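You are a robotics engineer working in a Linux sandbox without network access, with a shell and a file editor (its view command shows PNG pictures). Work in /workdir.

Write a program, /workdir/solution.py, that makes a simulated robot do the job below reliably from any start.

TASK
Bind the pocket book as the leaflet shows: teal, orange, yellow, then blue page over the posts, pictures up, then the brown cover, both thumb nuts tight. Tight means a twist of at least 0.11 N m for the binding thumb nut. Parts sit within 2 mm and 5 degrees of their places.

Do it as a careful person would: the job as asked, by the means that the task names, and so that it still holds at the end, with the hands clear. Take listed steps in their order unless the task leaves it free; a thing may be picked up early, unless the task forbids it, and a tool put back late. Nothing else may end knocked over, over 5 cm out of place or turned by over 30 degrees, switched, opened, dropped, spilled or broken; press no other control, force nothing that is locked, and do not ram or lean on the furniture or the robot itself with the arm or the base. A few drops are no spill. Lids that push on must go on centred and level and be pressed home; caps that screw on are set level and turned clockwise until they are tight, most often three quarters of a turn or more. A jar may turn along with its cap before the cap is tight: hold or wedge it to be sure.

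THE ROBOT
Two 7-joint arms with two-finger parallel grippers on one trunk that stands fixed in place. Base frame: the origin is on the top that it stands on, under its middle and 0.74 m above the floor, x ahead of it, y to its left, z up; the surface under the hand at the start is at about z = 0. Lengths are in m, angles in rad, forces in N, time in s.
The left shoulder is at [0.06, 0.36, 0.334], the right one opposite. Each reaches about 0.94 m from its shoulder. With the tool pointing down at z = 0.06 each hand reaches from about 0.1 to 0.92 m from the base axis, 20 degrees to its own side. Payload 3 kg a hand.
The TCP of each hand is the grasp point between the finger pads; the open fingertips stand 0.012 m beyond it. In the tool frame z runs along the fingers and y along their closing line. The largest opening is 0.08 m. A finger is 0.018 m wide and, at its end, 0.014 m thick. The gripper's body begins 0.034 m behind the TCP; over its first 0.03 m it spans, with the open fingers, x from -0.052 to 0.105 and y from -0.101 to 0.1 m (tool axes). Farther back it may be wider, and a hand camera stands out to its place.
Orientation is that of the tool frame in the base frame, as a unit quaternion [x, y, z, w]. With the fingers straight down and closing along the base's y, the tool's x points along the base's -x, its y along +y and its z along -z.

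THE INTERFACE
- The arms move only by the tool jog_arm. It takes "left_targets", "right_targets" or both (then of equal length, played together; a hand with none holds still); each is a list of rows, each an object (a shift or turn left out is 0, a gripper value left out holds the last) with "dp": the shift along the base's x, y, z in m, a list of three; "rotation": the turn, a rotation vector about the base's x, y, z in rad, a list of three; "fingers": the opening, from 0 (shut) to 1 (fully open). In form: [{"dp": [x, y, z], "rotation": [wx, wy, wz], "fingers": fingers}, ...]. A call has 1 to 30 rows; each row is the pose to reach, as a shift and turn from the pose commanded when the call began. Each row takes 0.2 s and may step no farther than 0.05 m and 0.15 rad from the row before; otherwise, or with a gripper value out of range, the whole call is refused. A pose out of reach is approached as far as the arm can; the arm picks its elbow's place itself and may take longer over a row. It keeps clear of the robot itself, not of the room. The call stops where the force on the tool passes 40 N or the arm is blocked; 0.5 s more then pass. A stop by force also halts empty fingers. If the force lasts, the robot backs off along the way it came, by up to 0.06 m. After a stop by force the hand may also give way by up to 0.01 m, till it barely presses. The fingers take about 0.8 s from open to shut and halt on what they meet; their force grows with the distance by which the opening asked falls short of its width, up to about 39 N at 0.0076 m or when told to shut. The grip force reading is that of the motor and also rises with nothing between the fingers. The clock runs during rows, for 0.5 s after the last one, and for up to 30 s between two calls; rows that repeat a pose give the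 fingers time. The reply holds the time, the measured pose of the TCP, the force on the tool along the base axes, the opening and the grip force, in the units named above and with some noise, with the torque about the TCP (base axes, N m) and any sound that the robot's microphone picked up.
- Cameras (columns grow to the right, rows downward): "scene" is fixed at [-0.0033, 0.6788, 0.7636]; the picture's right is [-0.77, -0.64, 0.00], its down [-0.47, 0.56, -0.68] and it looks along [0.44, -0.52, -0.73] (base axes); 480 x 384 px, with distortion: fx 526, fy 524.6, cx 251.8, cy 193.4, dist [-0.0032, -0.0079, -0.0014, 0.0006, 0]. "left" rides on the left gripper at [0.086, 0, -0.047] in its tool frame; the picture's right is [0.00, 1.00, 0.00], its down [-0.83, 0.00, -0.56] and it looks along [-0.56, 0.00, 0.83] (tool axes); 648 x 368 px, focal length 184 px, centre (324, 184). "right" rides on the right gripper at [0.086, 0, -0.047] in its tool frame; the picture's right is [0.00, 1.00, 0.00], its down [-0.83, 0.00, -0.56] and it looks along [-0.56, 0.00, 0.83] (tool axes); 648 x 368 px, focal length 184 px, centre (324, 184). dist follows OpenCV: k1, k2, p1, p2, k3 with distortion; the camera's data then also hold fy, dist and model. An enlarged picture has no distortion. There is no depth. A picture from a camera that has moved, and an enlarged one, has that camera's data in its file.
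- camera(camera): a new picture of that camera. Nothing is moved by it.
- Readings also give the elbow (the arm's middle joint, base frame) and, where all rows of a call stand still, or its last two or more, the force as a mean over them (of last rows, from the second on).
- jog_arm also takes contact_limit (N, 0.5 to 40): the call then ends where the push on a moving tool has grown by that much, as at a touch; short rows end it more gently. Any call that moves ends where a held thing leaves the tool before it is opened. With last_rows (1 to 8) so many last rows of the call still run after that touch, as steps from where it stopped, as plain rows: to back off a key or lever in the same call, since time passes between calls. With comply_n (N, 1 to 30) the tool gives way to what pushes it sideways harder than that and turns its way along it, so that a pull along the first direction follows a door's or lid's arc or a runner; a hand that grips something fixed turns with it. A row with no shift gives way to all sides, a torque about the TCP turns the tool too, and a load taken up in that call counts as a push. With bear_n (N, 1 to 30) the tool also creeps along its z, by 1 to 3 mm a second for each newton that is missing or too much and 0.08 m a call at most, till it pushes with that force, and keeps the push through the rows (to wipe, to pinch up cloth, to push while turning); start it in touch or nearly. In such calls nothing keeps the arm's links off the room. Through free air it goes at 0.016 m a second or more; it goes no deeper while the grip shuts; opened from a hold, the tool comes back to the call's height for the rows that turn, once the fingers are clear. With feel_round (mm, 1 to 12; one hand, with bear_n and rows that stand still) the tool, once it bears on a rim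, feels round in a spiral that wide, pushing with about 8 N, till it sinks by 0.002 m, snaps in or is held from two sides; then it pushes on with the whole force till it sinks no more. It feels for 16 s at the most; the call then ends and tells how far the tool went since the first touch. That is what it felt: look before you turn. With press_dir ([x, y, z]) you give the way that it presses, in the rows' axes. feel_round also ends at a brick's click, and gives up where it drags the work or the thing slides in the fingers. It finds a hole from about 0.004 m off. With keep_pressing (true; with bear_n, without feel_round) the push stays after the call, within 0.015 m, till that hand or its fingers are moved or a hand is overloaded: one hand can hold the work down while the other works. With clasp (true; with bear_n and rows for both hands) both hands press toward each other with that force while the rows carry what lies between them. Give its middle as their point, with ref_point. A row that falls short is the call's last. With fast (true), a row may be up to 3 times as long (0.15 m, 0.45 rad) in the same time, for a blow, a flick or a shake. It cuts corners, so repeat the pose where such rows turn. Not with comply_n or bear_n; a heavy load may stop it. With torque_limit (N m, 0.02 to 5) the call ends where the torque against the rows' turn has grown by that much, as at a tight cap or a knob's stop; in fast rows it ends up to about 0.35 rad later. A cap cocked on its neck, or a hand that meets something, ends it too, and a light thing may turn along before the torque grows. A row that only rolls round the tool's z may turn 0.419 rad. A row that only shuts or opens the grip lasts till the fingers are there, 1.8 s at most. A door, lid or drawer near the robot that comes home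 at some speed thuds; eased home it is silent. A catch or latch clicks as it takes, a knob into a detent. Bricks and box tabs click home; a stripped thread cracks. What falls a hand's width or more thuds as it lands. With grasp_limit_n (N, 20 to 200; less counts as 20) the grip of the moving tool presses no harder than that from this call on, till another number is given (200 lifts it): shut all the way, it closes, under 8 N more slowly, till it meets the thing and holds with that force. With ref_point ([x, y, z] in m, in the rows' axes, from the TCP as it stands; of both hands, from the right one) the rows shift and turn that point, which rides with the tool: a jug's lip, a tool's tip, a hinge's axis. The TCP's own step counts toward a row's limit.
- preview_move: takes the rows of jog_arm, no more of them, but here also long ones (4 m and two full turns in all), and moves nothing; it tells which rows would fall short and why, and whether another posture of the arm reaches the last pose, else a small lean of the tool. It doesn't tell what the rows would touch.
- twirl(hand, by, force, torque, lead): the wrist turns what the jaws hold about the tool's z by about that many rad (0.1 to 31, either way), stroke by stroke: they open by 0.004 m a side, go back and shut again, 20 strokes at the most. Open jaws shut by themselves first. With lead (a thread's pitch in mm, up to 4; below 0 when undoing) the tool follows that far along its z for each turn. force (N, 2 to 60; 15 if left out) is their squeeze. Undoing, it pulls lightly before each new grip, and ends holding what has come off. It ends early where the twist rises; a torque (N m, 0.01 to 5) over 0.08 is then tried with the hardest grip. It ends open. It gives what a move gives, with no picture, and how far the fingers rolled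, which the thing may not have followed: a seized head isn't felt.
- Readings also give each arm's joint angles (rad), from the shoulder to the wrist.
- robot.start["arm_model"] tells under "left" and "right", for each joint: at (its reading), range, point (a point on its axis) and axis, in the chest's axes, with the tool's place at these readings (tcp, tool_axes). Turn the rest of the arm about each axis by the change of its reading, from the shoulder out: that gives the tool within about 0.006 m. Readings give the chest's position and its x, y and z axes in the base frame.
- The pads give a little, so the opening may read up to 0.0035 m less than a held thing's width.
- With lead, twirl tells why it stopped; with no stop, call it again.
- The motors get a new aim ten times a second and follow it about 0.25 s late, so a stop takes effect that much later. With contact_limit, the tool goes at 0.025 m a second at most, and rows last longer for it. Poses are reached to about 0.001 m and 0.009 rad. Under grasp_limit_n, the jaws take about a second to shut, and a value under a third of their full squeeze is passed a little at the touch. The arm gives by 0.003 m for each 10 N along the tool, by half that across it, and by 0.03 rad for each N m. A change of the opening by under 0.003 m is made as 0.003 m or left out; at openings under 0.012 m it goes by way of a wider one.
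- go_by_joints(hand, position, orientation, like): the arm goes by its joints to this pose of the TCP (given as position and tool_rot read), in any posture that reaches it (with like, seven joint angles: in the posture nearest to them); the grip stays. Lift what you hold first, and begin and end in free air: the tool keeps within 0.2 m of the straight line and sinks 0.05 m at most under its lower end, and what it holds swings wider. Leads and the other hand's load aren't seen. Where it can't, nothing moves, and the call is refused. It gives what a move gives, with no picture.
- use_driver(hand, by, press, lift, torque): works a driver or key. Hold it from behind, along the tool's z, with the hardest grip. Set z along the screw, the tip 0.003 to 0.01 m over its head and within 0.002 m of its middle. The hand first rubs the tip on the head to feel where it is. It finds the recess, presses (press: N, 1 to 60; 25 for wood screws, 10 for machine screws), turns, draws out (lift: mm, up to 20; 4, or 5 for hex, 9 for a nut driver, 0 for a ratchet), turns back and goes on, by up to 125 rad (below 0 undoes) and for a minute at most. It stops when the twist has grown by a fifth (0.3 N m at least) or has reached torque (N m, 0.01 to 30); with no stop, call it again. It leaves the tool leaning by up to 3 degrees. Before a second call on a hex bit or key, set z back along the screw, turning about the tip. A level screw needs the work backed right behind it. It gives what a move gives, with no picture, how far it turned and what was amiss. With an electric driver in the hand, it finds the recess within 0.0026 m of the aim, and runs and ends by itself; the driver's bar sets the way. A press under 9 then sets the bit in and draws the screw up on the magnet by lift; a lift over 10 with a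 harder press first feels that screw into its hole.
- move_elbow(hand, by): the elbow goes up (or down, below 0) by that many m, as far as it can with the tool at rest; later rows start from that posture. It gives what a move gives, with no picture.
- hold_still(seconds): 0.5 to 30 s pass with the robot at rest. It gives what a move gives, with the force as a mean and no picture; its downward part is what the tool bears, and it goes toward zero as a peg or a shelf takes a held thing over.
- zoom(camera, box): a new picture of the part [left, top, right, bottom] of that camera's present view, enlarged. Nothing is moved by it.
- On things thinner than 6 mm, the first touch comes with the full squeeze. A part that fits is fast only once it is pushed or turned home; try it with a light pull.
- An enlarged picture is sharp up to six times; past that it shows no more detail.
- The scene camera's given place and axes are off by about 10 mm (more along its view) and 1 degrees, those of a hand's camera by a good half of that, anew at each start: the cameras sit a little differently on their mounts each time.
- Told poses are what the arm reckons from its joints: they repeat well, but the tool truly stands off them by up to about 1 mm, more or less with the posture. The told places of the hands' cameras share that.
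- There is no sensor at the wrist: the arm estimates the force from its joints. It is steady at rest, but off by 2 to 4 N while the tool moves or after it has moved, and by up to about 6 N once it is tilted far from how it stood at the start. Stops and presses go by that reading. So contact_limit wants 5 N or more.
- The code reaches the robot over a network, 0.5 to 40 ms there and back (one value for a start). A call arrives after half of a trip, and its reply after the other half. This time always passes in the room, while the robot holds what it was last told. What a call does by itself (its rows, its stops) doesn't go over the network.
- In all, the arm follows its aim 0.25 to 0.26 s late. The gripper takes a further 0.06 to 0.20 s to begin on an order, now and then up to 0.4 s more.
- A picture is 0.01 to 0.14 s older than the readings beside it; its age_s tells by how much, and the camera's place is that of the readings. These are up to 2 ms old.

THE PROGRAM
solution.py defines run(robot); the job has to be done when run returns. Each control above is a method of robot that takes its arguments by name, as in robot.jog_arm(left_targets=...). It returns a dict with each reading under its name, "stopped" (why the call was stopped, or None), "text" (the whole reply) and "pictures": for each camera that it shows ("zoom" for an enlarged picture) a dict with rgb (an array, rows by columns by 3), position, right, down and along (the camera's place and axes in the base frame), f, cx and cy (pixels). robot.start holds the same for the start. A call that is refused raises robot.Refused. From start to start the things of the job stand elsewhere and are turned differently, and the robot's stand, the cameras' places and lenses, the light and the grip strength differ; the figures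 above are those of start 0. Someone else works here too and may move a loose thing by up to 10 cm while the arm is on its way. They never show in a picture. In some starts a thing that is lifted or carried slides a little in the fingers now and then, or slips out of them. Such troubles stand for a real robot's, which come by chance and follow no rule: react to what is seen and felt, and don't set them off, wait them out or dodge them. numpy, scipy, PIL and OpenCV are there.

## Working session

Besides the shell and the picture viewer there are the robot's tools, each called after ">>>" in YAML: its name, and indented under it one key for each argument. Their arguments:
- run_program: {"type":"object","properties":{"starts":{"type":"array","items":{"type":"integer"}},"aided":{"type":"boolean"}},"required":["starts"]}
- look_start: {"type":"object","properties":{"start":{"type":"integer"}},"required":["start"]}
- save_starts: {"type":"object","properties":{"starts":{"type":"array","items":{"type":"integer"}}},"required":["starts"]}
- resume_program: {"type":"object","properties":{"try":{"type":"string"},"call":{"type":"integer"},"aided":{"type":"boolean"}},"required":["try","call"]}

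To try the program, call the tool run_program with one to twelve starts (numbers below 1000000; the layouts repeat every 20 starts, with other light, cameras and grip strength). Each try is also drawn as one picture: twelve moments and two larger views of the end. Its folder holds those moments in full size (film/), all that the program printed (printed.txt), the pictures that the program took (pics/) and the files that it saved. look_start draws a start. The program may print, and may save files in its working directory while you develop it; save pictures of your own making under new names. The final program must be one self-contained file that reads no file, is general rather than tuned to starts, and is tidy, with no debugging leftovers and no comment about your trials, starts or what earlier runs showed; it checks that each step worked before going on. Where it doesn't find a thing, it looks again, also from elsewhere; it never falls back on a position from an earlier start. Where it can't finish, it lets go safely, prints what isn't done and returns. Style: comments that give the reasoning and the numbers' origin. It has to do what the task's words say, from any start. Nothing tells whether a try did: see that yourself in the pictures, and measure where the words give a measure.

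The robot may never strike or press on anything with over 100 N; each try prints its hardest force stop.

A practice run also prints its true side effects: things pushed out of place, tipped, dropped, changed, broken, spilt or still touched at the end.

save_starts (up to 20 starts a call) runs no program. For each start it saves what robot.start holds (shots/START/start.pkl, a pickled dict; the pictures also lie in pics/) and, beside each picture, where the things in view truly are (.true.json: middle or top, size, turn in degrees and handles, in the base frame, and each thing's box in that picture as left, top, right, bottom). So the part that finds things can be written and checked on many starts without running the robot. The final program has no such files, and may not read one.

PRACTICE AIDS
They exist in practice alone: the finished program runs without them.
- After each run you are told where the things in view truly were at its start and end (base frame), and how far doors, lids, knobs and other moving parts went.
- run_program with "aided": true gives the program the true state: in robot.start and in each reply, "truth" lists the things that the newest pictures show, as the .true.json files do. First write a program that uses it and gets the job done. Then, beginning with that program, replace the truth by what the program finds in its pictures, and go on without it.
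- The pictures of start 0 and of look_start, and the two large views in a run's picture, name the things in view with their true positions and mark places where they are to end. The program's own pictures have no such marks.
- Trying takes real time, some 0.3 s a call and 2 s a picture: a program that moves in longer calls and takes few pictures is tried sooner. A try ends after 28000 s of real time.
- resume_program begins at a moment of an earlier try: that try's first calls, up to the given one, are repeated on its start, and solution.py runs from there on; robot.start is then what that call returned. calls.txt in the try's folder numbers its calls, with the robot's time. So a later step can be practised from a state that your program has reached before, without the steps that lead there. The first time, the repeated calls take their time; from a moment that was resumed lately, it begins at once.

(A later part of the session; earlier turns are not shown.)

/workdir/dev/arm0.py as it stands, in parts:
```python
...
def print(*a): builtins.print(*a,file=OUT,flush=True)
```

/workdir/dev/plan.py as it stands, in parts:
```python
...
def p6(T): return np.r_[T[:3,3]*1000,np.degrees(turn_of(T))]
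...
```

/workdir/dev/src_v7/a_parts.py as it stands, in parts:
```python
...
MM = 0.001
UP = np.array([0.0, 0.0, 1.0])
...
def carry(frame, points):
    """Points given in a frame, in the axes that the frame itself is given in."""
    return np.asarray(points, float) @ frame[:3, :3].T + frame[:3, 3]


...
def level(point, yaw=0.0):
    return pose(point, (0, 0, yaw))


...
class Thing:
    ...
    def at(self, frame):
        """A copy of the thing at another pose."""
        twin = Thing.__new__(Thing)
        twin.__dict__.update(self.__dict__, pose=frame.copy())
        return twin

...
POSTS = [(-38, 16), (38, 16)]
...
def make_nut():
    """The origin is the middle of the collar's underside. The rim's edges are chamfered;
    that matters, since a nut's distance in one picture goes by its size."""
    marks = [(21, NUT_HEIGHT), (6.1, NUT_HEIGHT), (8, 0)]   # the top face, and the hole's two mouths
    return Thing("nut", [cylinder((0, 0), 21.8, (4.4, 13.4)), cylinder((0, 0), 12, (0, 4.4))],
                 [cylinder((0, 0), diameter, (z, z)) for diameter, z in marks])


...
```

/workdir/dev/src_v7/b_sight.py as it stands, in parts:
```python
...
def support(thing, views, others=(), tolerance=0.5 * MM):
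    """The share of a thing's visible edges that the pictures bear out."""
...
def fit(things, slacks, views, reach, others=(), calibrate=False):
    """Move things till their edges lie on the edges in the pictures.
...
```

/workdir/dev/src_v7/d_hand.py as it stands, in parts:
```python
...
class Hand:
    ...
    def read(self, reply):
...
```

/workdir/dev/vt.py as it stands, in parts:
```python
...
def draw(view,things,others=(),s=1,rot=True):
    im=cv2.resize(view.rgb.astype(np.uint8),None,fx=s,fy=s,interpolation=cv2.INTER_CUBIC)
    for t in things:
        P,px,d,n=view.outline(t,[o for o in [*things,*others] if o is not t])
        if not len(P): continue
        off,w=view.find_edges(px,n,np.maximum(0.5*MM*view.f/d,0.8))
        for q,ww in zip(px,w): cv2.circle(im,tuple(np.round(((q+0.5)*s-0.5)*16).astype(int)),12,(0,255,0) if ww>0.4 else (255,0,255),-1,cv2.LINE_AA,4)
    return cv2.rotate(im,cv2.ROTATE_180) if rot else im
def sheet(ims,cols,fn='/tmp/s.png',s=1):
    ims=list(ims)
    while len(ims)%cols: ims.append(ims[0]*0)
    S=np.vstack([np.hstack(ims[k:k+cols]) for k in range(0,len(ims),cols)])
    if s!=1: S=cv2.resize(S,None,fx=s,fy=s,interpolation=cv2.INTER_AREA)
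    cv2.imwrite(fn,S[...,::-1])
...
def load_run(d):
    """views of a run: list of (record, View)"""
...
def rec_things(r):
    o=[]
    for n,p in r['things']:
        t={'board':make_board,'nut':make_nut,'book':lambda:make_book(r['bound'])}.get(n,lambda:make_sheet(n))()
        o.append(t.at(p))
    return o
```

>>> run_program:
  starts: [136,132,130,147]
  aided: true

```text
start 136: the program ran to its end; ended at 295 s after 278 calls; force stops 0; side effects: none; picture: runs/047_start136/film.png
truly, at the start (base frame, m): back cover with posts middle [0.32, 0.025, 0.033], turned -90.0 degrees; teal tabbed page middle [0.32, 0.207, 0.019], turned -90.0 degrees; orange tabbed page middle [0.32, -0.165, 0.019], turned -90.0 degrees; yellow tabbed page middle [0.32, 0.291, 0.019], turned -90.0 degrees; blue tabbed page middle [0.32, -0.081, 0.019], turned -90.0 degrees; brown front cover middle [0.32, 0.127, 0.019], turned -90.0 degrees; binding thumb nut middle [0.204, -0.135, 0.007], turned 31.0 degrees; binding thumb nut middle [0.318, -0.336, 0.007], turned -50.0 degrees; binding leaflet middle [0.622, 0.029, 0.133], turned -91.0 degrees; binding project board middle [0.32, 0.025, 0.01], turned -90.0 degrees
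truly, at the end (base frame, m): back cover with posts middle [0.319, 0.025, 0.033], turned -91.0 degrees; teal tabbed page middle [0.319, 0.02, 0.024], turned -91.0 degrees; orange tabbed page middle [0.319, 0.021, 0.027], turned -91.0 degrees; yellow tabbed page middle [0.319, 0.021, 0.03], turned -91.0 degrees; blue tabbed page middle [0.319, 0.021, 0.033], turned -91.0 degrees; brown front cover middle [0.319, 0.025, 0.037], turned -91.0 degrees; binding thumb nut middle [0.204, -0.135, 0.007], turned 31.0 degrees; binding thumb nut middle [0.281, 0.041, 0.051], turned 122.0 degrees; binding project board middle [0.32, 0.025, 0.01], turned -90.0 degrees; binding leaflet middle [0.622, 0.029, 0.133], turned -91.0 degrees; tall glass middle [0.646, 0.704, 0.075], turned 90.0 degrees
Setback: the blue sheet doesn't lie on the book
Setback: a finger met something beside the nut

start 132: the program ran to its end; ended at 375 s after 291 calls; force stops 0; side effects: none; picture: runs/047_start132/film.png
truly, at the start (base frame, m): back cover with posts middle [0.27, 0.075, 0.033], turned -90.0 degrees; teal tabbed page middle [0.27, 0.257, 0.019], turned -90.0 degrees; orange tabbed page middle [0.27, -0.115, 0.019], turned -90.0 degrees; yellow tabbed page middle [0.27, 0.341, 0.019], turned -90.0 degrees; blue tabbed page middle [0.27, -0.031, 0.019], turned -90.0 degrees; brown front cover middle [0.27, 0.177, 0.019], turned -90.0 degrees; binding thumb nut middle [0.153, 0.059, 0.007], turned 79.0 degrees; binding thumb nut middle [0.351, -0.228, 0.016], turned 100.0 degrees; binding leaflet middle [0.577, 0.027, 0.133], turned -91.0 degrees; binding project board middle [0.27, 0.075, 0.01], turned -90.0 degrees
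truly, at the end (base frame, m): back cover with posts middle [0.271, 0.074, 0.033], turned -89.0 degrees; teal tabbed page middle [0.27, 0.07, 0.024], turned -90.0 degrees; orange tabbed page middle [0.271, 0.07, 0.027], turned -89.0 degrees; yellow tabbed page middle [0.271, 0.07, 0.03], turned -89.0 degrees; blue tabbed page middle [0.271, 0.07, 0.033], turned -89.0 degrees; brown front cover middle [0.271, 0.074, 0.037], turned -89.0 degrees; binding thumb nut middle [0.233, 0.09, 0.051], turned -50.0 degrees; binding thumb nut middle [0.302, -0.142, 0.016], turned 92.0 degrees; binding project board middle [0.27, 0.075, 0.01], turned -90.0 degrees; binding leaflet middle [0.577, 0.027, 0.133], turned -91.0 degrees; tall glass middle [0.597, 0.754, 0.075], turned 90.0 degrees
Setback: the left hand was stopped: stopped in row 6 (left hand): the held thing left the tool; the commanded pose is now the measured one
Setback: the left hand was stopped: stopped in row 4 (left hand): the held thing left the tool; the commanded pose is now the measured one
Setback: the brown isn't where it was

start 130: the program ran to its end; ended at 284 s after 271 calls; force stops 0; side effects: none; picture: runs/047_start130/film.png
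truly, at the start (base frame, m): back cover with posts middle [0.32, 0.125, 0.033], turned -90.0 degrees; teal tabbed page middle [0.32, 0.307, 0.019], turned -90.0 degrees; orange tabbed page middle [0.32, -0.065, 0.019], turned -90.0 degrees; yellow tabbed page middle [0.32, 0.391, 0.019], turned -90.0 degrees; blue tabbed page middle [0.32, 0.019, 0.019], turned -90.0 degrees; brown front cover middle [0.32, 0.227, 0.019], turned -90.0 degrees; binding thumb nut middle [0.224, -0.121, 0.016], turned 60.0 degrees; binding thumb nut middle [0.343, -0.204, 0.007], turned 55.0 degrees; binding leaflet middle [0.61, 0.067, 0.133], turned -90.0 degrees; binding project board middle [0.32, 0.125, 0.01], turned -90.0 degrees; ball of twine middle [0.645, -0.555, 0.035], turned 90.0 degrees
truly, at the end (base frame, m): back cover with posts middle [0.32, 0.126, 0.033], turned -90.0 degrees; teal tabbed page middle [0.32, 0.122, 0.024], turned -90.0 degrees; orange tabbed page middle [0.321, 0.122, 0.027], turned -90.0 degrees; yellow tabbed page middle [0.32, 0.122, 0.03], turned -90.0 degrees; blue tabbed page middle [0.32, 0.122, 0.033], turned -90.0 degrees; brown front cover middle [0.32, 0.126, 0.037], turned -90.0 degrees; binding thumb nut middle [0.224, -0.121, 0.016], turned 60.0 degrees; binding thumb nut middle [0.282, 0.142, 0.051], turned -145.0 degrees; binding project board middle [0.32, 0.125, 0.01], turned -90.0 degrees; binding leaflet middle [0.61, 0.067, 0.133], turned -90.0 degrees
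Setback: TEST carry the book off

start 147: the program ran to its end; ended at 506 s after 518 calls; force stops 0; side effects: none; picture: runs/047_start147/film.png
truly, at the start (base frame, m): back cover with posts middle [0.32, 0.225, 0.033], turned -90.0 degrees; teal tabbed page middle [0.32, 0.407, 0.019], turned -90.0 degrees; orange tabbed page middle [0.32, 0.035, 0.019], turned -90.0 degrees; yellow tabbed page middle [0.32, 0.491, 0.019], turned -90.0 degrees; blue tabbed page middle [0.32, 0.119, 0.019], turned -90.0 degrees; brown front cover middle [0.32, 0.327, 0.019], turned -90.0 degrees; binding thumb nut middle [0.227, 0.138, 0.016], turned 17.0 degrees; binding thumb nut middle [0.37, -0.028, 0.016], turned 16.0 degrees; binding leaflet middle [0.623, 0.356, 0.133], turned -90.0 degrees; binding project board middle [0.32, 0.225, 0.01], turned -90.0 degrees
truly, at the end (base frame, m): back cover with posts middle [0.319, 0.236, 0.033], turned -95.0 degrees; teal tabbed page middle [0.319, 0.232, 0.024], turned -95.0 degrees; orange tabbed page middle [0.319, 0.232, 0.027], turned -95.0 degrees; yellow tabbed page middle [0.319, 0.232, 0.03], turned -95.0 degrees; blue tabbed page middle [0.319, 0.232, 0.033], turned -95.0 degrees; brown front cover middle [0.319, 0.236, 0.037], turned -95.0 degrees; binding thumb nut middle [0.33, 0.098, 0.016], turned 52.0 degrees; binding thumb nut middle [0.283, 0.256, 0.051], turned -119.0 degrees; binding project board middle [0.319, 0.227, 0.01], turned -90.0 degrees; binding leaflet middle [0.623, 0.356, 0.133], turned -90.0 degrees
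Setback: TEST carry the book off
Setback: the right hand was stopped: stopped in row 19 (right hand): the held thing left the tool; the commanded pose is now the measured one
```

```bash
cd /workdir; cat /tmp/m3.txt; for s in 136 132 130 147; do echo == $s; grep -v "posts \[\| track \|preview\|swivel\|raised\|no way\|elbow would" runs/047_start$s/dbg.txt | cut -c1-210 | sed -n '/held nut/,$p' | head -40; done
```

```text
L3 nut0 bound 5 gaps [] book off 0.0 t 2038 calls 1954 elbow -0.40/-0.62 cpu 125 [[-77, -6, 1, 90], [-27, 5, 34, 180], [13, 126, 4, 180]] 
      3 x Setback: the right hand was stopped: the held thing left the tool
      7 x Setback: the nut doesn't get onto its post
      1 x Stopped: 10 tries failed. Not on the posts: nothing. Nuts not tight: 2.
== 136
264 281.5 held nut [ -0.32   1.14  17.75 -89.64 155.57  -0.09] 0.008
265 281.5 book 0.81 moved [ 0.07  0.74 -0.45  0.77  0.23 -0.27] book@[319.7  24.5  18.4   0.4   0.5   0.2] err[ 0.8 -0.6 -0.9] yaw 0.2 tilt 1/0
267 284.5    move right at [284.7   38.5   64.4  166.86  67.5    0.  ] miss [-0.1   0.7   9.73] F [-1.3 -1.1  0.1] stopped in row 5 (right hand): the force on the tool changed by as much as was asked; the comma
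267 284.5 touch 0 0.005 0.73 stopped in row 5 (ri
270 288.1    move right at [ 281.8    41.7    61.4  -166.46  -68.2    -0.  ] miss [0.5  0.32 6.73] F [-1.5 -0.7  0.6] stopped in row 6 (right hand): the force on the tool changed by as much as was asked; the co
270 288.1 TEST true touch [ 281.8    41.7    61.4  -166.46  -68.2    -0.  ]
271 289.0 touch 0.0 0 -0.37 None
273 290.3 book 0.41 moved [ 0.19 -6.5  -1.21  0.25 -0.38 -0.14] book@[319.9  18.   17.1   0.6   0.1   0. ] err[  0.9  -7.2 -17.2] yaw 1.0 tilt 1/0
275 292.2 book 0.79 moved [-0.09 -0.39 -0.39 -0.34 -0.22 -0.64] book@[319.6  24.1  18.    0.    0.2  -0.4] err[ 0.6 -0.9 -1.3] yaw 0.6 tilt 0/0
275 292.2 OFFER True nut@[281.9  40.4  43.6   0.7   0.2 164.7] err[ 0.9 -0.6 -0.4] tilt 0/0 book@[319.6  24.1  18.    0.    0.2  -0.4] err[ 0.6 -0.9 -1.3] yaw 0.6 tilt 0/0
278 294.5 book 0.79 moved [-0.35  0.02  0.12  0.15  0.04 -0.01] book@[319.2  24.1  18.1   0.2   0.3  -0.5] err[ 0.3 -0.9 -1.2] yaw 0.5 tilt 0/0
278 294.5 ON POST gap 5.62 nut@[281.6  40.4  43.6   0.1   0.6  -0. ] err[ 0.7 -0.6 -0.4] tilt 1/0 book@[319.2  24.1  18.1   0.2   0.3  -0.5] err[ 0.3 -0.9 -1.2] yaw 0.5 tilt 0/0 board@[320.2  24.3   0.3  -0.1  
278 294.5 END elbows {'left': [array([0.04, 0.16, 0.5 ]), array([0.26, 0.37, 0.66])], 'right': [array([-0.02, -0.36,  0.53]), array([ 0.25, -0.18,  0.66])]} cpu 70
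== 132
272 358.2 held nut [  -0.81   -0.26   17.67   -0.   -179.61   -0.55] 0.005
273 358.2 book 0.77 moved [-0.01  0.36 -0.38  1.09 -0.05  0.05] book@[270.8  74.7  18.4   0.3  -0.1   0.9] err[-0.2 -0.4 -0.9] yaw 0.9 tilt 0/0
275 360.8    move right at [237.1   87.8   64.7  161.15  79.41   0.  ] miss [-0.08  0.12 10.06] F [ 0.  -0.9 -0.1] stopped in row 3 (right hand): the force on the tool changed by as much as was asked; the comma
275 360.8 touch 0 0.005 1.06 stopped in row 3 (ri
279 364.7    move right at [ 230.2    93.8    64.6  -161.61  -78.74   -0.  ] miss [0.54 0.31 9.96] F [ 1.2  0.2 -0.2] stopped in row 3 (right hand): the force on the tool changed by as much as was asked; the co
279 364.7 touch 0.0 0 0.96 stopped in row 3 (ri
281 366.0 book 0.76 moved [ 0.31  0.04 -0.05 -0.02 -0.01 -0.03] book@[271.1  74.7  18.4   0.3  -0.1   0.9] err[ 0.1 -0.3 -0.9] yaw 0.9 tilt 0/0
282 366.0 held nut [ -1.44  -0.46  18.23   0.   179.99   1.01] 0.015
283 366.0 book 0.76 moved [ 0.01  0.02 -0.04  0.01 -0.02  0.01] book@[271.1  74.8  18.3   0.3  -0.1   0.9] err[ 0.1 -0.3 -1. ] yaw 0.9 tilt 0/0
285 369.0    move right at [230.3   93.8   64.7  161.15  79.41   0.  ] miss [ 0.18 -0.45  9.59] F [-0.3  0.1  0.7] stopped in row 4 (right hand): the force on the tool changed by as much as was asked; the comma
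285 369.0 touch 0 -0.005 0.59 stopped in row 4 (ri
288 372.8    move right at [233.4   90.4   61.9  161.82  78.84   0.  ] miss [0.12 0.23 6.79] F [-0.3 -0.7  0.3] stopped in row 7 (right hand): the force on the tool changed by as much as was asked; the commande
288 372.8 touch -0.0013000000000000002 0 -2.21 stopped in row 7 (ri
288 372.8 OFFER True nut@[ 232.1   89.5   43.7   -0.4    0.7 -128. ] err[-0.8 -0.5 -0.3] tilt 1/0 book@[271.1  74.8  18.3   0.3  -0.1   0.9] err[ 0.1  0.7 -1. ] yaw -0.1 tilt 0/0
291 374.6 book 0.78 moved [-0.68 -0.89  0.6   0.06  0.15  0.53] book@[270.5  73.9  18.9   0.4   0.    1.4] err[-0.5 -0.2 -0.4] yaw 0.4 tilt 0/0
291 374.6 ON POST gap 4.65 nut@[232.1  89.   43.7  -0.3   0.4  -0. ] err[-0.9 -0.9 -0.3] tilt 1/0 book@[270.5  73.9  18.9   0.4   0.    1.4] err[-0.5 -0.2 -0.4] yaw 0.4 tilt 0/0 board@[269.6  74.5   0.4  -0.1  
291 374.6 END elbows {'left': [array([0.04, 0.17, 0.53]), array([0.26, 0.38, 0.66])], 'right': [array([ 0.03, -0.37,  0.51]), array([ 0.24, -0.15,  0.66])]} cpu 132
== 130
218 212.3 held nut [  0.58  -0.66  18.24 -89.99 155.06  -0.51] 0.018
219 212.3 book 0.78 moved [ 0.05 -0.16 -0.39  1.13  0.05 -0.31] book@[320.  125.6  18.7   0.4   0.2  -0.2] err[ 0.   1.5 -0.6] yaw -0.2 tilt 0/0
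221 215.4    move right at [ 286.1   138.5    64.8  -163.61  -75.05    0.36] miss [0.02 0.75 9.27] F [-1.1  0.9  2.9] stopped in row 5 (right hand): the force on the tool changed by as much as was asked; the co
221 215.4 touch 0 0.005 0.27 stopped in row 5 (ri
224 219.1    move right at [ 282.7   140.8    62.1  -163.5   -75.01   -0.  ] miss [ 0.41 -0.2   6.57] F [-0.3  0.1  1.6] stopped in row 6 (right hand): the force on the tool changed by as much as was asked; the
224 219.1 touch 0.0 0 -2.43 stopped in row 6 (ri
224 219.1 OFFER True nut@[282.6 141.7  43.9   0.8   0.7 169. ] err[-0.4  0.8 -0.1] tilt 1/0 book@[320.  125.6  18.7   0.4   0.2  -0.2] err[ 0.   0.5 -0.6] yaw -0.2 tilt 0/0
225 220.1 SETBACK TEST carry the book off
225 220.1 stand [385.   -55.    11.21   0.08  -0.07 154.82] 0.01
228 224.5    move right at [ 385.3   -54.8    48.8  -171.43  -54.09   -1.8 ] miss [0.6  1.21 7.36] F [-4.4 -2.1 17.5] None
229 225.6    move right at [ 385.2   -55.2    47.9  -171.43  -54.09   -1.44] miss [-0.1 -0.4 11.1] F [-0.8  0.5  3.5] stopped in row 3 (right hand): the force on the tool changed by as much as was asked; the co
238 233.2 book 0.27 moved [-0.77 -0.44 -0.4  -1.01  0.52  0.59] book@[319.2 125.2  18.3  -0.6   0.7   0.4] err[-97.6 206.3   9. ] yaw 15.4 tilt 1/0
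243 238.8 spot book [0.96, 0.68]
249 246.7 book miss 235.0
252 255.7 book 0.84 moved [ 0.06  0.05  0.04  0.04  0.1  -0.01] book@[417.1 -78.9   8.9   0.    0.1 -14.9] err[ 0.1  2.1 -0.4] yaw 0.1 tilt 0/0
259 269.3 book 0.85 moved [ 0.23  0.72 -0.1  -0.07  0.29  0.28] book@[320.6 127.3  19.   -0.1   0.3   0.5] err[ 0.7  1.3 -0.3] yaw 0.5 tilt 0/0
259 269.3 book miss 0.9
270 282.1 book 0.82 moved [-0.08  0.16  0.18  0.68 -0.39 -0.09] book@[320.5 127.4  19.2   0.6  -0.1   0.4] err[ 0.5  1.3 -0.1] yaw 0.4 tilt 1/0
271 283.5 ON POST gap 4.73 nut@[282.8 143.   44.1  -0.7  -0.6   0. ] err[0.7 1.1 0.1] tilt 1/0 book@[320.5 127.4  19.2   0.6  -0.1   0.4] err[ 0.5  1.3 -0.1] yaw 0.4 tilt 1/0 board@[320.4 126.6   0.7  -0.1  -0.
271 283.5 END elbows {'left': [array([0.05, 0.21, 0.54]), array([0.27, 0.37, 0.66])], 'right': [array([ 0.03, -0.36,  0.45]), array([ 0.25, -0.12,  0.66])]} cpu 56
== 147
192 193.6 held nut [   1.62    0.06   20.87   -0.36 -179.98    0.32] 0.008
193 193.6 book 0.81 moved [-0.1   0.4  -0.01  0.05 -0.14  0.02] book@[320.4 225.8  18.6   0.1   0.1  -0.4] err[ 0.4  0.8 -0.7] yaw -0.4 tilt 0/0
195 196.9    move right at [285.6  238.7   66.9  160.82  80.59  -0.36] miss [-0.09  0.81  8.95] F [0.  0.3 1.8] stopped in row 6 (right hand): the force on the tool changed by as much as was asked; the commande
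195 196.9 touch 0 0.005 -0.05 stopped in row 6 (ri
198 200.9    move right at [281.1  241.4   63.9  160.92  80.64   0.18] miss [-0.59  0.5   5.95] F [-0.4 -0.1  2.3] stopped in row 8 (right hand): the force on the tool changed by as much as was asked; the comma
198 200.9 touch 0.0 0 -3.05 stopped in row 8 (ri
198 200.9 OFFER True nut@[ 282.2  242.7   43.     0.3   -0.2 -126.5] err[ 0.1  0.7 -1. ] tilt 0/0 book@[320.4 225.8  18.6   0.1   0.1  -0.4] err[ 1.4  0.8 -0.7] yaw -0.4 tilt 0/0
199 201.8 SETBACK TEST carry the book off
199 201.8 stand [ 360.     -5.     10.22    0.09   -0.24 -138.07] -0.0
201 205.1    move right at [359.9   -3.4   49.4  167.92  64.18   0.36] miss [1.15 2.63 6.31] F [-0.8  3.2 16. ] None
202 206.2    move right at [360.2   -4.    49.7  167.97  64.38   0.54] miss [ 0.3 -0.6 12.3] F [-0.4  2.8  3.3] stopped in row 3 (right hand): the force on the tool changed by as much as was asked; the commande
212 215.7 book 0.25 moved [-0.35 -0.72 -0.32 -0.93 -0.07  0.48] book@[320.  225.1  18.3  -0.8   0.1   0.1] err[-72.9 255.3   4.9] yaw 12.1 tilt 1/10
217 221.4 spot book [0.91, 0.57]
223 228.2 book miss 273.1
226 236.1 book 0.7 moved [-0.06  2.36  1.7   8.45 -0.78  0.24] book@[393.7 -28.6  14.2  -1.1  -0.5 -11.3] err[0.6 1.7 0.9] yaw 0.7 tilt 1/10
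231 249.9    move right at [ 320.6   222.7    38.7    -0.54 -179.88   -0.72] miss [-0.05  0.8   5.13] F [-1.6 -3.5 10. ] None
234 252.6 book 0.81 moved [ 0.86  0.34 -0.6   0.36 -0.16 -0.15] book@[321.5 226.2  18.    0.4  -0.2  -0.3] err[ 1.5  0.1 -1.3] yaw -0.3 tilt 0/0
234 252.6 book miss 1.0
245 259.1 nuts [(0.62, [0.231, 0.136, 0.009]), (-0.27, [0.277, 0.27, 0.009]), (-0.4, [0.339, 0.197, 0.018])]
251 266.1 found 0.85 nut@[228.4 138.9   8.8   0.6  -1.   -0. ] err[ 1.2  0.9 -0.2] tilt 1/0
255 267.9 grip [ -0.   0.  18.   0. 180.   0.] 0.038 at [227.66 138.84  26.83  -0.   179.71   0.97]
263 280.6 held nut [  0.84   0.23  18.3    0.18 179.51   0.04] 0.006
264 280.6 book 0.74 moved [-0.92  0.71  1.21  0.29  0.08 -0.03] book@[320.6 226.9  19.2   0.7  -0.1  -0.3] err[ 0.6  0.8 -0.1] yaw -0.3 tilt 1/0
265 281.9    move right at [ 285.6   240.6    73.8  -160.72  -80.54   -0.54] miss [-0.68  0.7   5.82] F [-1.3 -1.5 11.7] None
266 283.5    move right at [ 286.2   240.6    71.8  -160.62  -80.49   -0.72] miss [-0.08  0.7  15.82] F [-1.   1.   0.9] stopped in row 5 (right hand): the force on the tool changed by as much as was asked; the
266 283.5 touch 0 0.005 6.82 stopped in row 5 (ri
268 284.6 book 0.74 moved [ 0.53  0.6  -0.07 -0.03  0.01 -0.17] book@[321.1 227.5  19.1   0.6  -0.1  -0.5] err[ 0.1  1.4 -0.2] yaw -0.5 tilt 1/0
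269 284.6 held nut [  0.24   0.23  14.92   0.18 178.43   0.14] 0.03
270 284.6 book 0.74 moved [-0.    0.02  0.01 -0.03 -0.03  0.01] book@[321.1 227.6  19.1   0.6  -0.1  -0.5] err[ 0.1  1.4 -0.2] yaw -0.5 tilt 1/0
271 286.5    move right at [280.8  247.9   71.3  160.87  79.72  -0.18] miss [1.5  0.58 6.76] F [ 3.4 -4.  15.1] None
272 287.8    move right at [279.3  247.9   71.7  161.08  79.82  -0.18] miss [-0.    0.58 19.16] F [-1.2  0.8  1.5] stopped in row 4 (right hand): the force on the tool changed by as much as was asked; the comma
272 287.8 touch 0 -0.005 10.16 stopped in row 4 (ri
274 288.7 book 0.78 moved [-0.44  0.37 -0.42 -0.35  0.11 -0.44] book@[320.7 227.9  18.7   0.2   0.   -0.9] err[ 0.7  0.9 -0.6] yaw 0.1 tilt 0/0
275 288.7 held nut [  0.84   0.08  14.31   0.18 178.89  -0.03] 0.032
276 288.7 book 0.77 moved [-0.02  0.01  0.01 -0.01 -0.02  0.01] book@[320.7 228.   18.7   0.2  -0.   -0.9] err[ 0.7  0.9 -0.6] yaw 0.1 tilt 0/0
277 290.6    move right at [ 285.5   244.2    71.6  -160.51  -80.44    0.54] miss [-1.18  2.88  8.04] F [-6.4  1.2 15.4] None
278 291.9    move right at [ 286.3   244.2    71.8  -160.62  -80.22    0.18] miss [-0.38  2.88 20.24] F [0.4 0.9 1.8] stopped in row 4 (right hand): the force on the tool changed by as much as was asked; the co
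278 291.9 touch 0 0.005 11.24 stopped in row 4 (ri
280 292.8 book 0.78 moved [ 0.7  -0.05 -0.15  0.03  0.01 -0.08] book@[321.4 227.9  18.6   0.3  -0.   -1. ] err[ 0.4  0.8 -0.7] yaw -0.0 tilt 0/0
281 292.8 held nut [  1.24   0.18  14.46   0.19 179.17  -0.1 ] 0.014
```

```bash
cd /workdir; grep -v "preview\|swivel\|raised\|no way\|elbow would" runs/047_start147/dbg.txt | awk '$1>=226 && $1<=246' | cut -c1-230; grep -v "preview\|swivel\|raised\|no way\|elbow would" runs/047_start147/dbg.txt | tail -12 | cut -c1-230; grep -h -A0 "track.*nut@" runs/047_start130/dbg.txt | tail -3 | cut -c1-200; grep "track.*blue@\|SETBACK\|seated" runs/047_start136/dbg.txt | cut -c1-200 | tail -16; cat /tmp/m3.txt
cat > dev/t41.py <<'E'
import os; os.environ['OMP_NUM_THREADS']='1'; os.environ['OPENBLAS_NUM_THREADS']='1'
exec(open('/workdir/dev/vt.py').read()); exec(open('/workdir/dev/plan.py').read())
R=load_run('/workdir/runs/047_start147'); ks=[i for i,(r,v) in enumerate(R) if 234<r['call']<=241][:2]
views=[R[k][1] for k in ks]; r=R[ks[0]][0]; print([R[k][0]['call'] for k in ks],[t for t in R[ks[1]][0]['truth'] if 'nut' in t['name']])
foot=carry(r['posts'],np.array([*POSTS[0],20])*MM); print(foot)
n=make_nut().at(level(foot+2.5*MM*UP)); T=[t for t in rec_things(r) if t.name not in('board',)]
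t=n.at(n.pose); fit([t],[np.array([MM, MM, 3 * MM, 0.1, 0.1, 0.01])],views,3*MM,T); print(p6(t.pose),support(t,views,T),[(x.name,p6(x.pose)) for x in T])
sheet([cv2.resize(draw(v,[x],rot=False),(648,368)) for x in (n,t) for v in views],2)
E
python3 dev/t41.py
```

```text
226 236.1 book 0.7 moved [-0.06  2.36  1.7   8.45 -0.78  0.24] book@[393.7 -28.6  14.2  -1.1  -0.5 -11.3] err[0.6 1.7 0.9] yaw 0.7 tilt 1/10
231 249.9    move right at [ 320.6   222.7    38.7    -0.54 -179.88   -0.72] miss [-0.05  0.8   5.13] F [-1.6 -3.5 10. ] None
234 252.6 book 0.81 moved [ 0.86  0.34 -0.6   0.36 -0.16 -0.15] book@[321.5 226.2  18.    0.4  -0.2  -0.3] err[ 1.5  0.1 -1.3] yaw -0.3 tilt 0/0
234 252.6 book miss 1.0
240 256.0 track 0.86 moved [ 0.33  3.98  0.22 -0.85 -1.86  0.02] nut@[284.  242.8  42.9  -0.8  -1.9   0. ] err[ 0.8  0.9 -1.1] tilt 2/0
245 259.1 nuts [(0.62, [0.231, 0.136, 0.009]), (-0.27, [0.277, 0.27, 0.009]), (-0.4, [0.339, 0.197, 0.018])]
487 475.4 grip [ -0.     0.    18.    46.59 173.87  -0.  ] 0.038 at [ 359.95   -4.49   26.84  -46.52 -173.61   -0.29]
490 478.8 track 0.84 moved [ 0.61 -0.17 -0.05 -0.33 -0.74 -0.  ] nut@[360.5  -4.6   8.8  -0.1  -0.5  -0. ] err[ 1.4  0.4 -0.2] tilt 1/0
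493 484.2    move right at [ 326.5   111.1    74.    122.48 -131.28    0.54] miss [ 25.04 -86.11  -2.42] F [ 1.6 -0.4  1.8] stopped in row 19 (right hand): the held thing left the tool; the commanded pose is now the measured one
493 484.2 SETBACK the right hand was stopped: stopped in row 19 (right hand): the held thing left the tool; the commanded pose is now the measured one
507 491.5 book 0.81 moved [ 0.18 -0.05  0.14 -0.16  0.01  0.27] book@[319.9 236.9  18.7  -0.2   0.3  -5.4] err[ 1.   0.9 -0.6] yaw -0.4 tilt 0/0
507 491.5 posts [ 0.14 -0.18  0.09  0.21 -0.29 -0.24] [320.   236.66  18.81   0.     0.    -5.64]
507 491.5 book miss 13.7
513 495.8 track 0.87 moved [ 0.66  0.54  1.62  1.23 -2.3  -0.  ] nut@[284.4 256.9  42.9   1.2  -2.3  -0. ] err[ 1.1  0.7 -1.1] tilt 3/0
518 505.7 book 0.81 moved [-0.04  0.3  -0.04  0.16 -0.15 -0.2 ] book@[319.9 237.2  18.7  -0.    0.1  -5.6] err[ 0.9  1.2 -0.6] yaw -0.6 tilt 0/0
518 505.7 track 0.82 moved [-0.    0.01  0.68 -0.37  0.06 -0.  ] nut@[283.8 256.7  43.5  -0.4   0.1  -0. ] err[ 0.8  0.7 -0.5] tilt 0/0
518 505.7 ON POST gap 4.8 nut@[283.8 256.7  43.5  -0.4   0.1  -0. ] err[ 0.8  0.7 -0.5] tilt 0/0 book@[319.9 237.2  18.7  -0.    0.1  -5.6] err[ 0.9  1.2 -0.6] yaw -0.6 tilt 0/0 board@[320.7 225.9   0.3  -0.   -0.   -0.2] err[ 1.7
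518 505.7 END elbows {'left': [array([-0.14,  0.25,  0.57]), array([0.26, 0.41, 0.66])], 'right': [array([ 0.03, -0.38,  0.47]), array([ 0.26, -0.11,  0.66])]} cpu 80
265 272.9 track 0.86 moved [-0.03  1.05  1.78  2.12 -1.34  0.  ] nut@[283.  144.   43.5   2.1  -1.3   0. ] err[ 0.8  1.8 -0.5] tilt 3/0
--
270 282.1 track 0.79 moved [-0.06  0.05  0.44 -0.68 -0.6   0.  ] nut@[282.8 143.   44.1  -0.7  -0.6   0. ] err[0.7 1.1 0.1] tilt 1/0
108 112.4 track 0.88 moved [ 0.29  0.34  0.07  0.31 -1.91 -0.06] blue@[319.8  25.4  36.5   0.2  -2.3  -0.2] err[-0.3  0.4 -0. ] yaw -0.2 tilt 2/3
111 114.4 track 0.91 moved [ 0.2   0.69  3.86  0.05 -3.43 -0.28] blue@[319.4  25.6  35.6   0.   -3.4  -0.5] err[0.3 0.6 0.1] yaw -0.5 tilt 3/4
111 114.4 seated? 0.94 [1.6  6.15] 0.06
111 114.4 SETBACK the blue sheet doesn't lie on the book
123 124.2 seated? 0.79 [1.73 6.4 ] 0.062
129 136.7 seated? 0.63 [1.74 6.41] 0.062
133 138.4 track 0.91 moved [ 0.04 -0.    0.36 -0.26  0.1  -0.05] blue@[319.6  25.4  36.1   0.3  -3.4  -0.5] err[0.5 0.4 0.5] yaw -0.5 tilt 3/4
136 141.6 track 0.89 moved [ 0.24 -0.09 -0.48  0.07 -0.17  0.03] blue@[319.9  25.3  35.6   0.3  -3.6  -0.5] err[0.7 0.3 0.1] yaw -0.5 tilt 4/4
143 146.7 track 0.9 moved [-0.39  0.08  0.06 -0.02  0.04 -0.04] blue@[318.7  24.4  57.2  -0.2   0.3  -0.5] err[-0.3  0.4 -0.3] yaw -0.5 tilt 0/0
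146 151.8 track 0.87 moved [-0.05  0.09 -0.09 -0.07 -0.09 -0.04] blue@[319.8  25.   43.2   0.   -0.3  -0.5] err[-0.3  0.  -0.3] yaw -0.5 tilt 0/0
148 153.2 track 0.9 moved [-0.3   0.3   0.   -0.13 -0.01  0.03] blue@[319.3  25.   35.2  -0.1  -0.3  -0.5] err[ 0.2  0.  -0.3] yaw -0.5 tilt 0/0
151 155.2 track 0.92 moved [-0.08  0.17  0.05 -0.01  0.06 -0.04] blue@[319.3  25.   31.8  -0.    0.1  -0.5] err[ 0.2  0.  -0.7] yaw -0.5 tilt 0/0
151 155.2 seated? 0.2 [0.09 0.01] 0.001
151 155.2 seated? 102.57 [-18.07 -18.46] 0.005
173 174.3 seated? 0.67 [-0.29 -0.3 ] 0.009
212 226.6 SETBACK a finger met something beside the nut
L3 nut0 bound 5 gaps [] book off 0.0 t 2038 calls 1954 elbow -0.40/-0.62 cpu 125 [[-77, -6, 1, 90], [-27, 5, 34, 180], [13, 126, 4, 180]] 
      3 x Setback: the right hand was stopped: the held thing left the tool
      7 x Setback: the nut doesn't get onto its post
      1 x Stopped: 10 tries failed. Not on the posts: nothing. Nuts not tight: 2.
[237, 240] [{'name': 'binding thumb nut', 'centre': [0.227, 0.138, 0.016], 'size': [0.022, 0.022, 0.014], 'yaw': 17.0, 'tilt': 0, 'foot_top_z': [0.009, 0.023]}, {'name': 'binding thumb nut', 'centre': [0.283, 0.242, 0.051], 'size': [0.022, 0.022, 0.014], 'yaw': -112.0, 'tilt': 0, 'foot_top_z': [0.044, 0.058]}]
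[0.28 0.24 0.04]
[284.04 242.76  42.94  -0.85  -1.86   0.02] 0.8551947419791628 [('book', array([321.53, 226.23,  17.98,   0.36,  -0.16,  -0.32])), ('nut', array([228.19, 138.02,   9.  ,   0.  ,   0.  ,   0.  ])), ('nut', array([ 361.58,   -2.96,   28.84,    0.56,   -0.38, -137.82]))]
```

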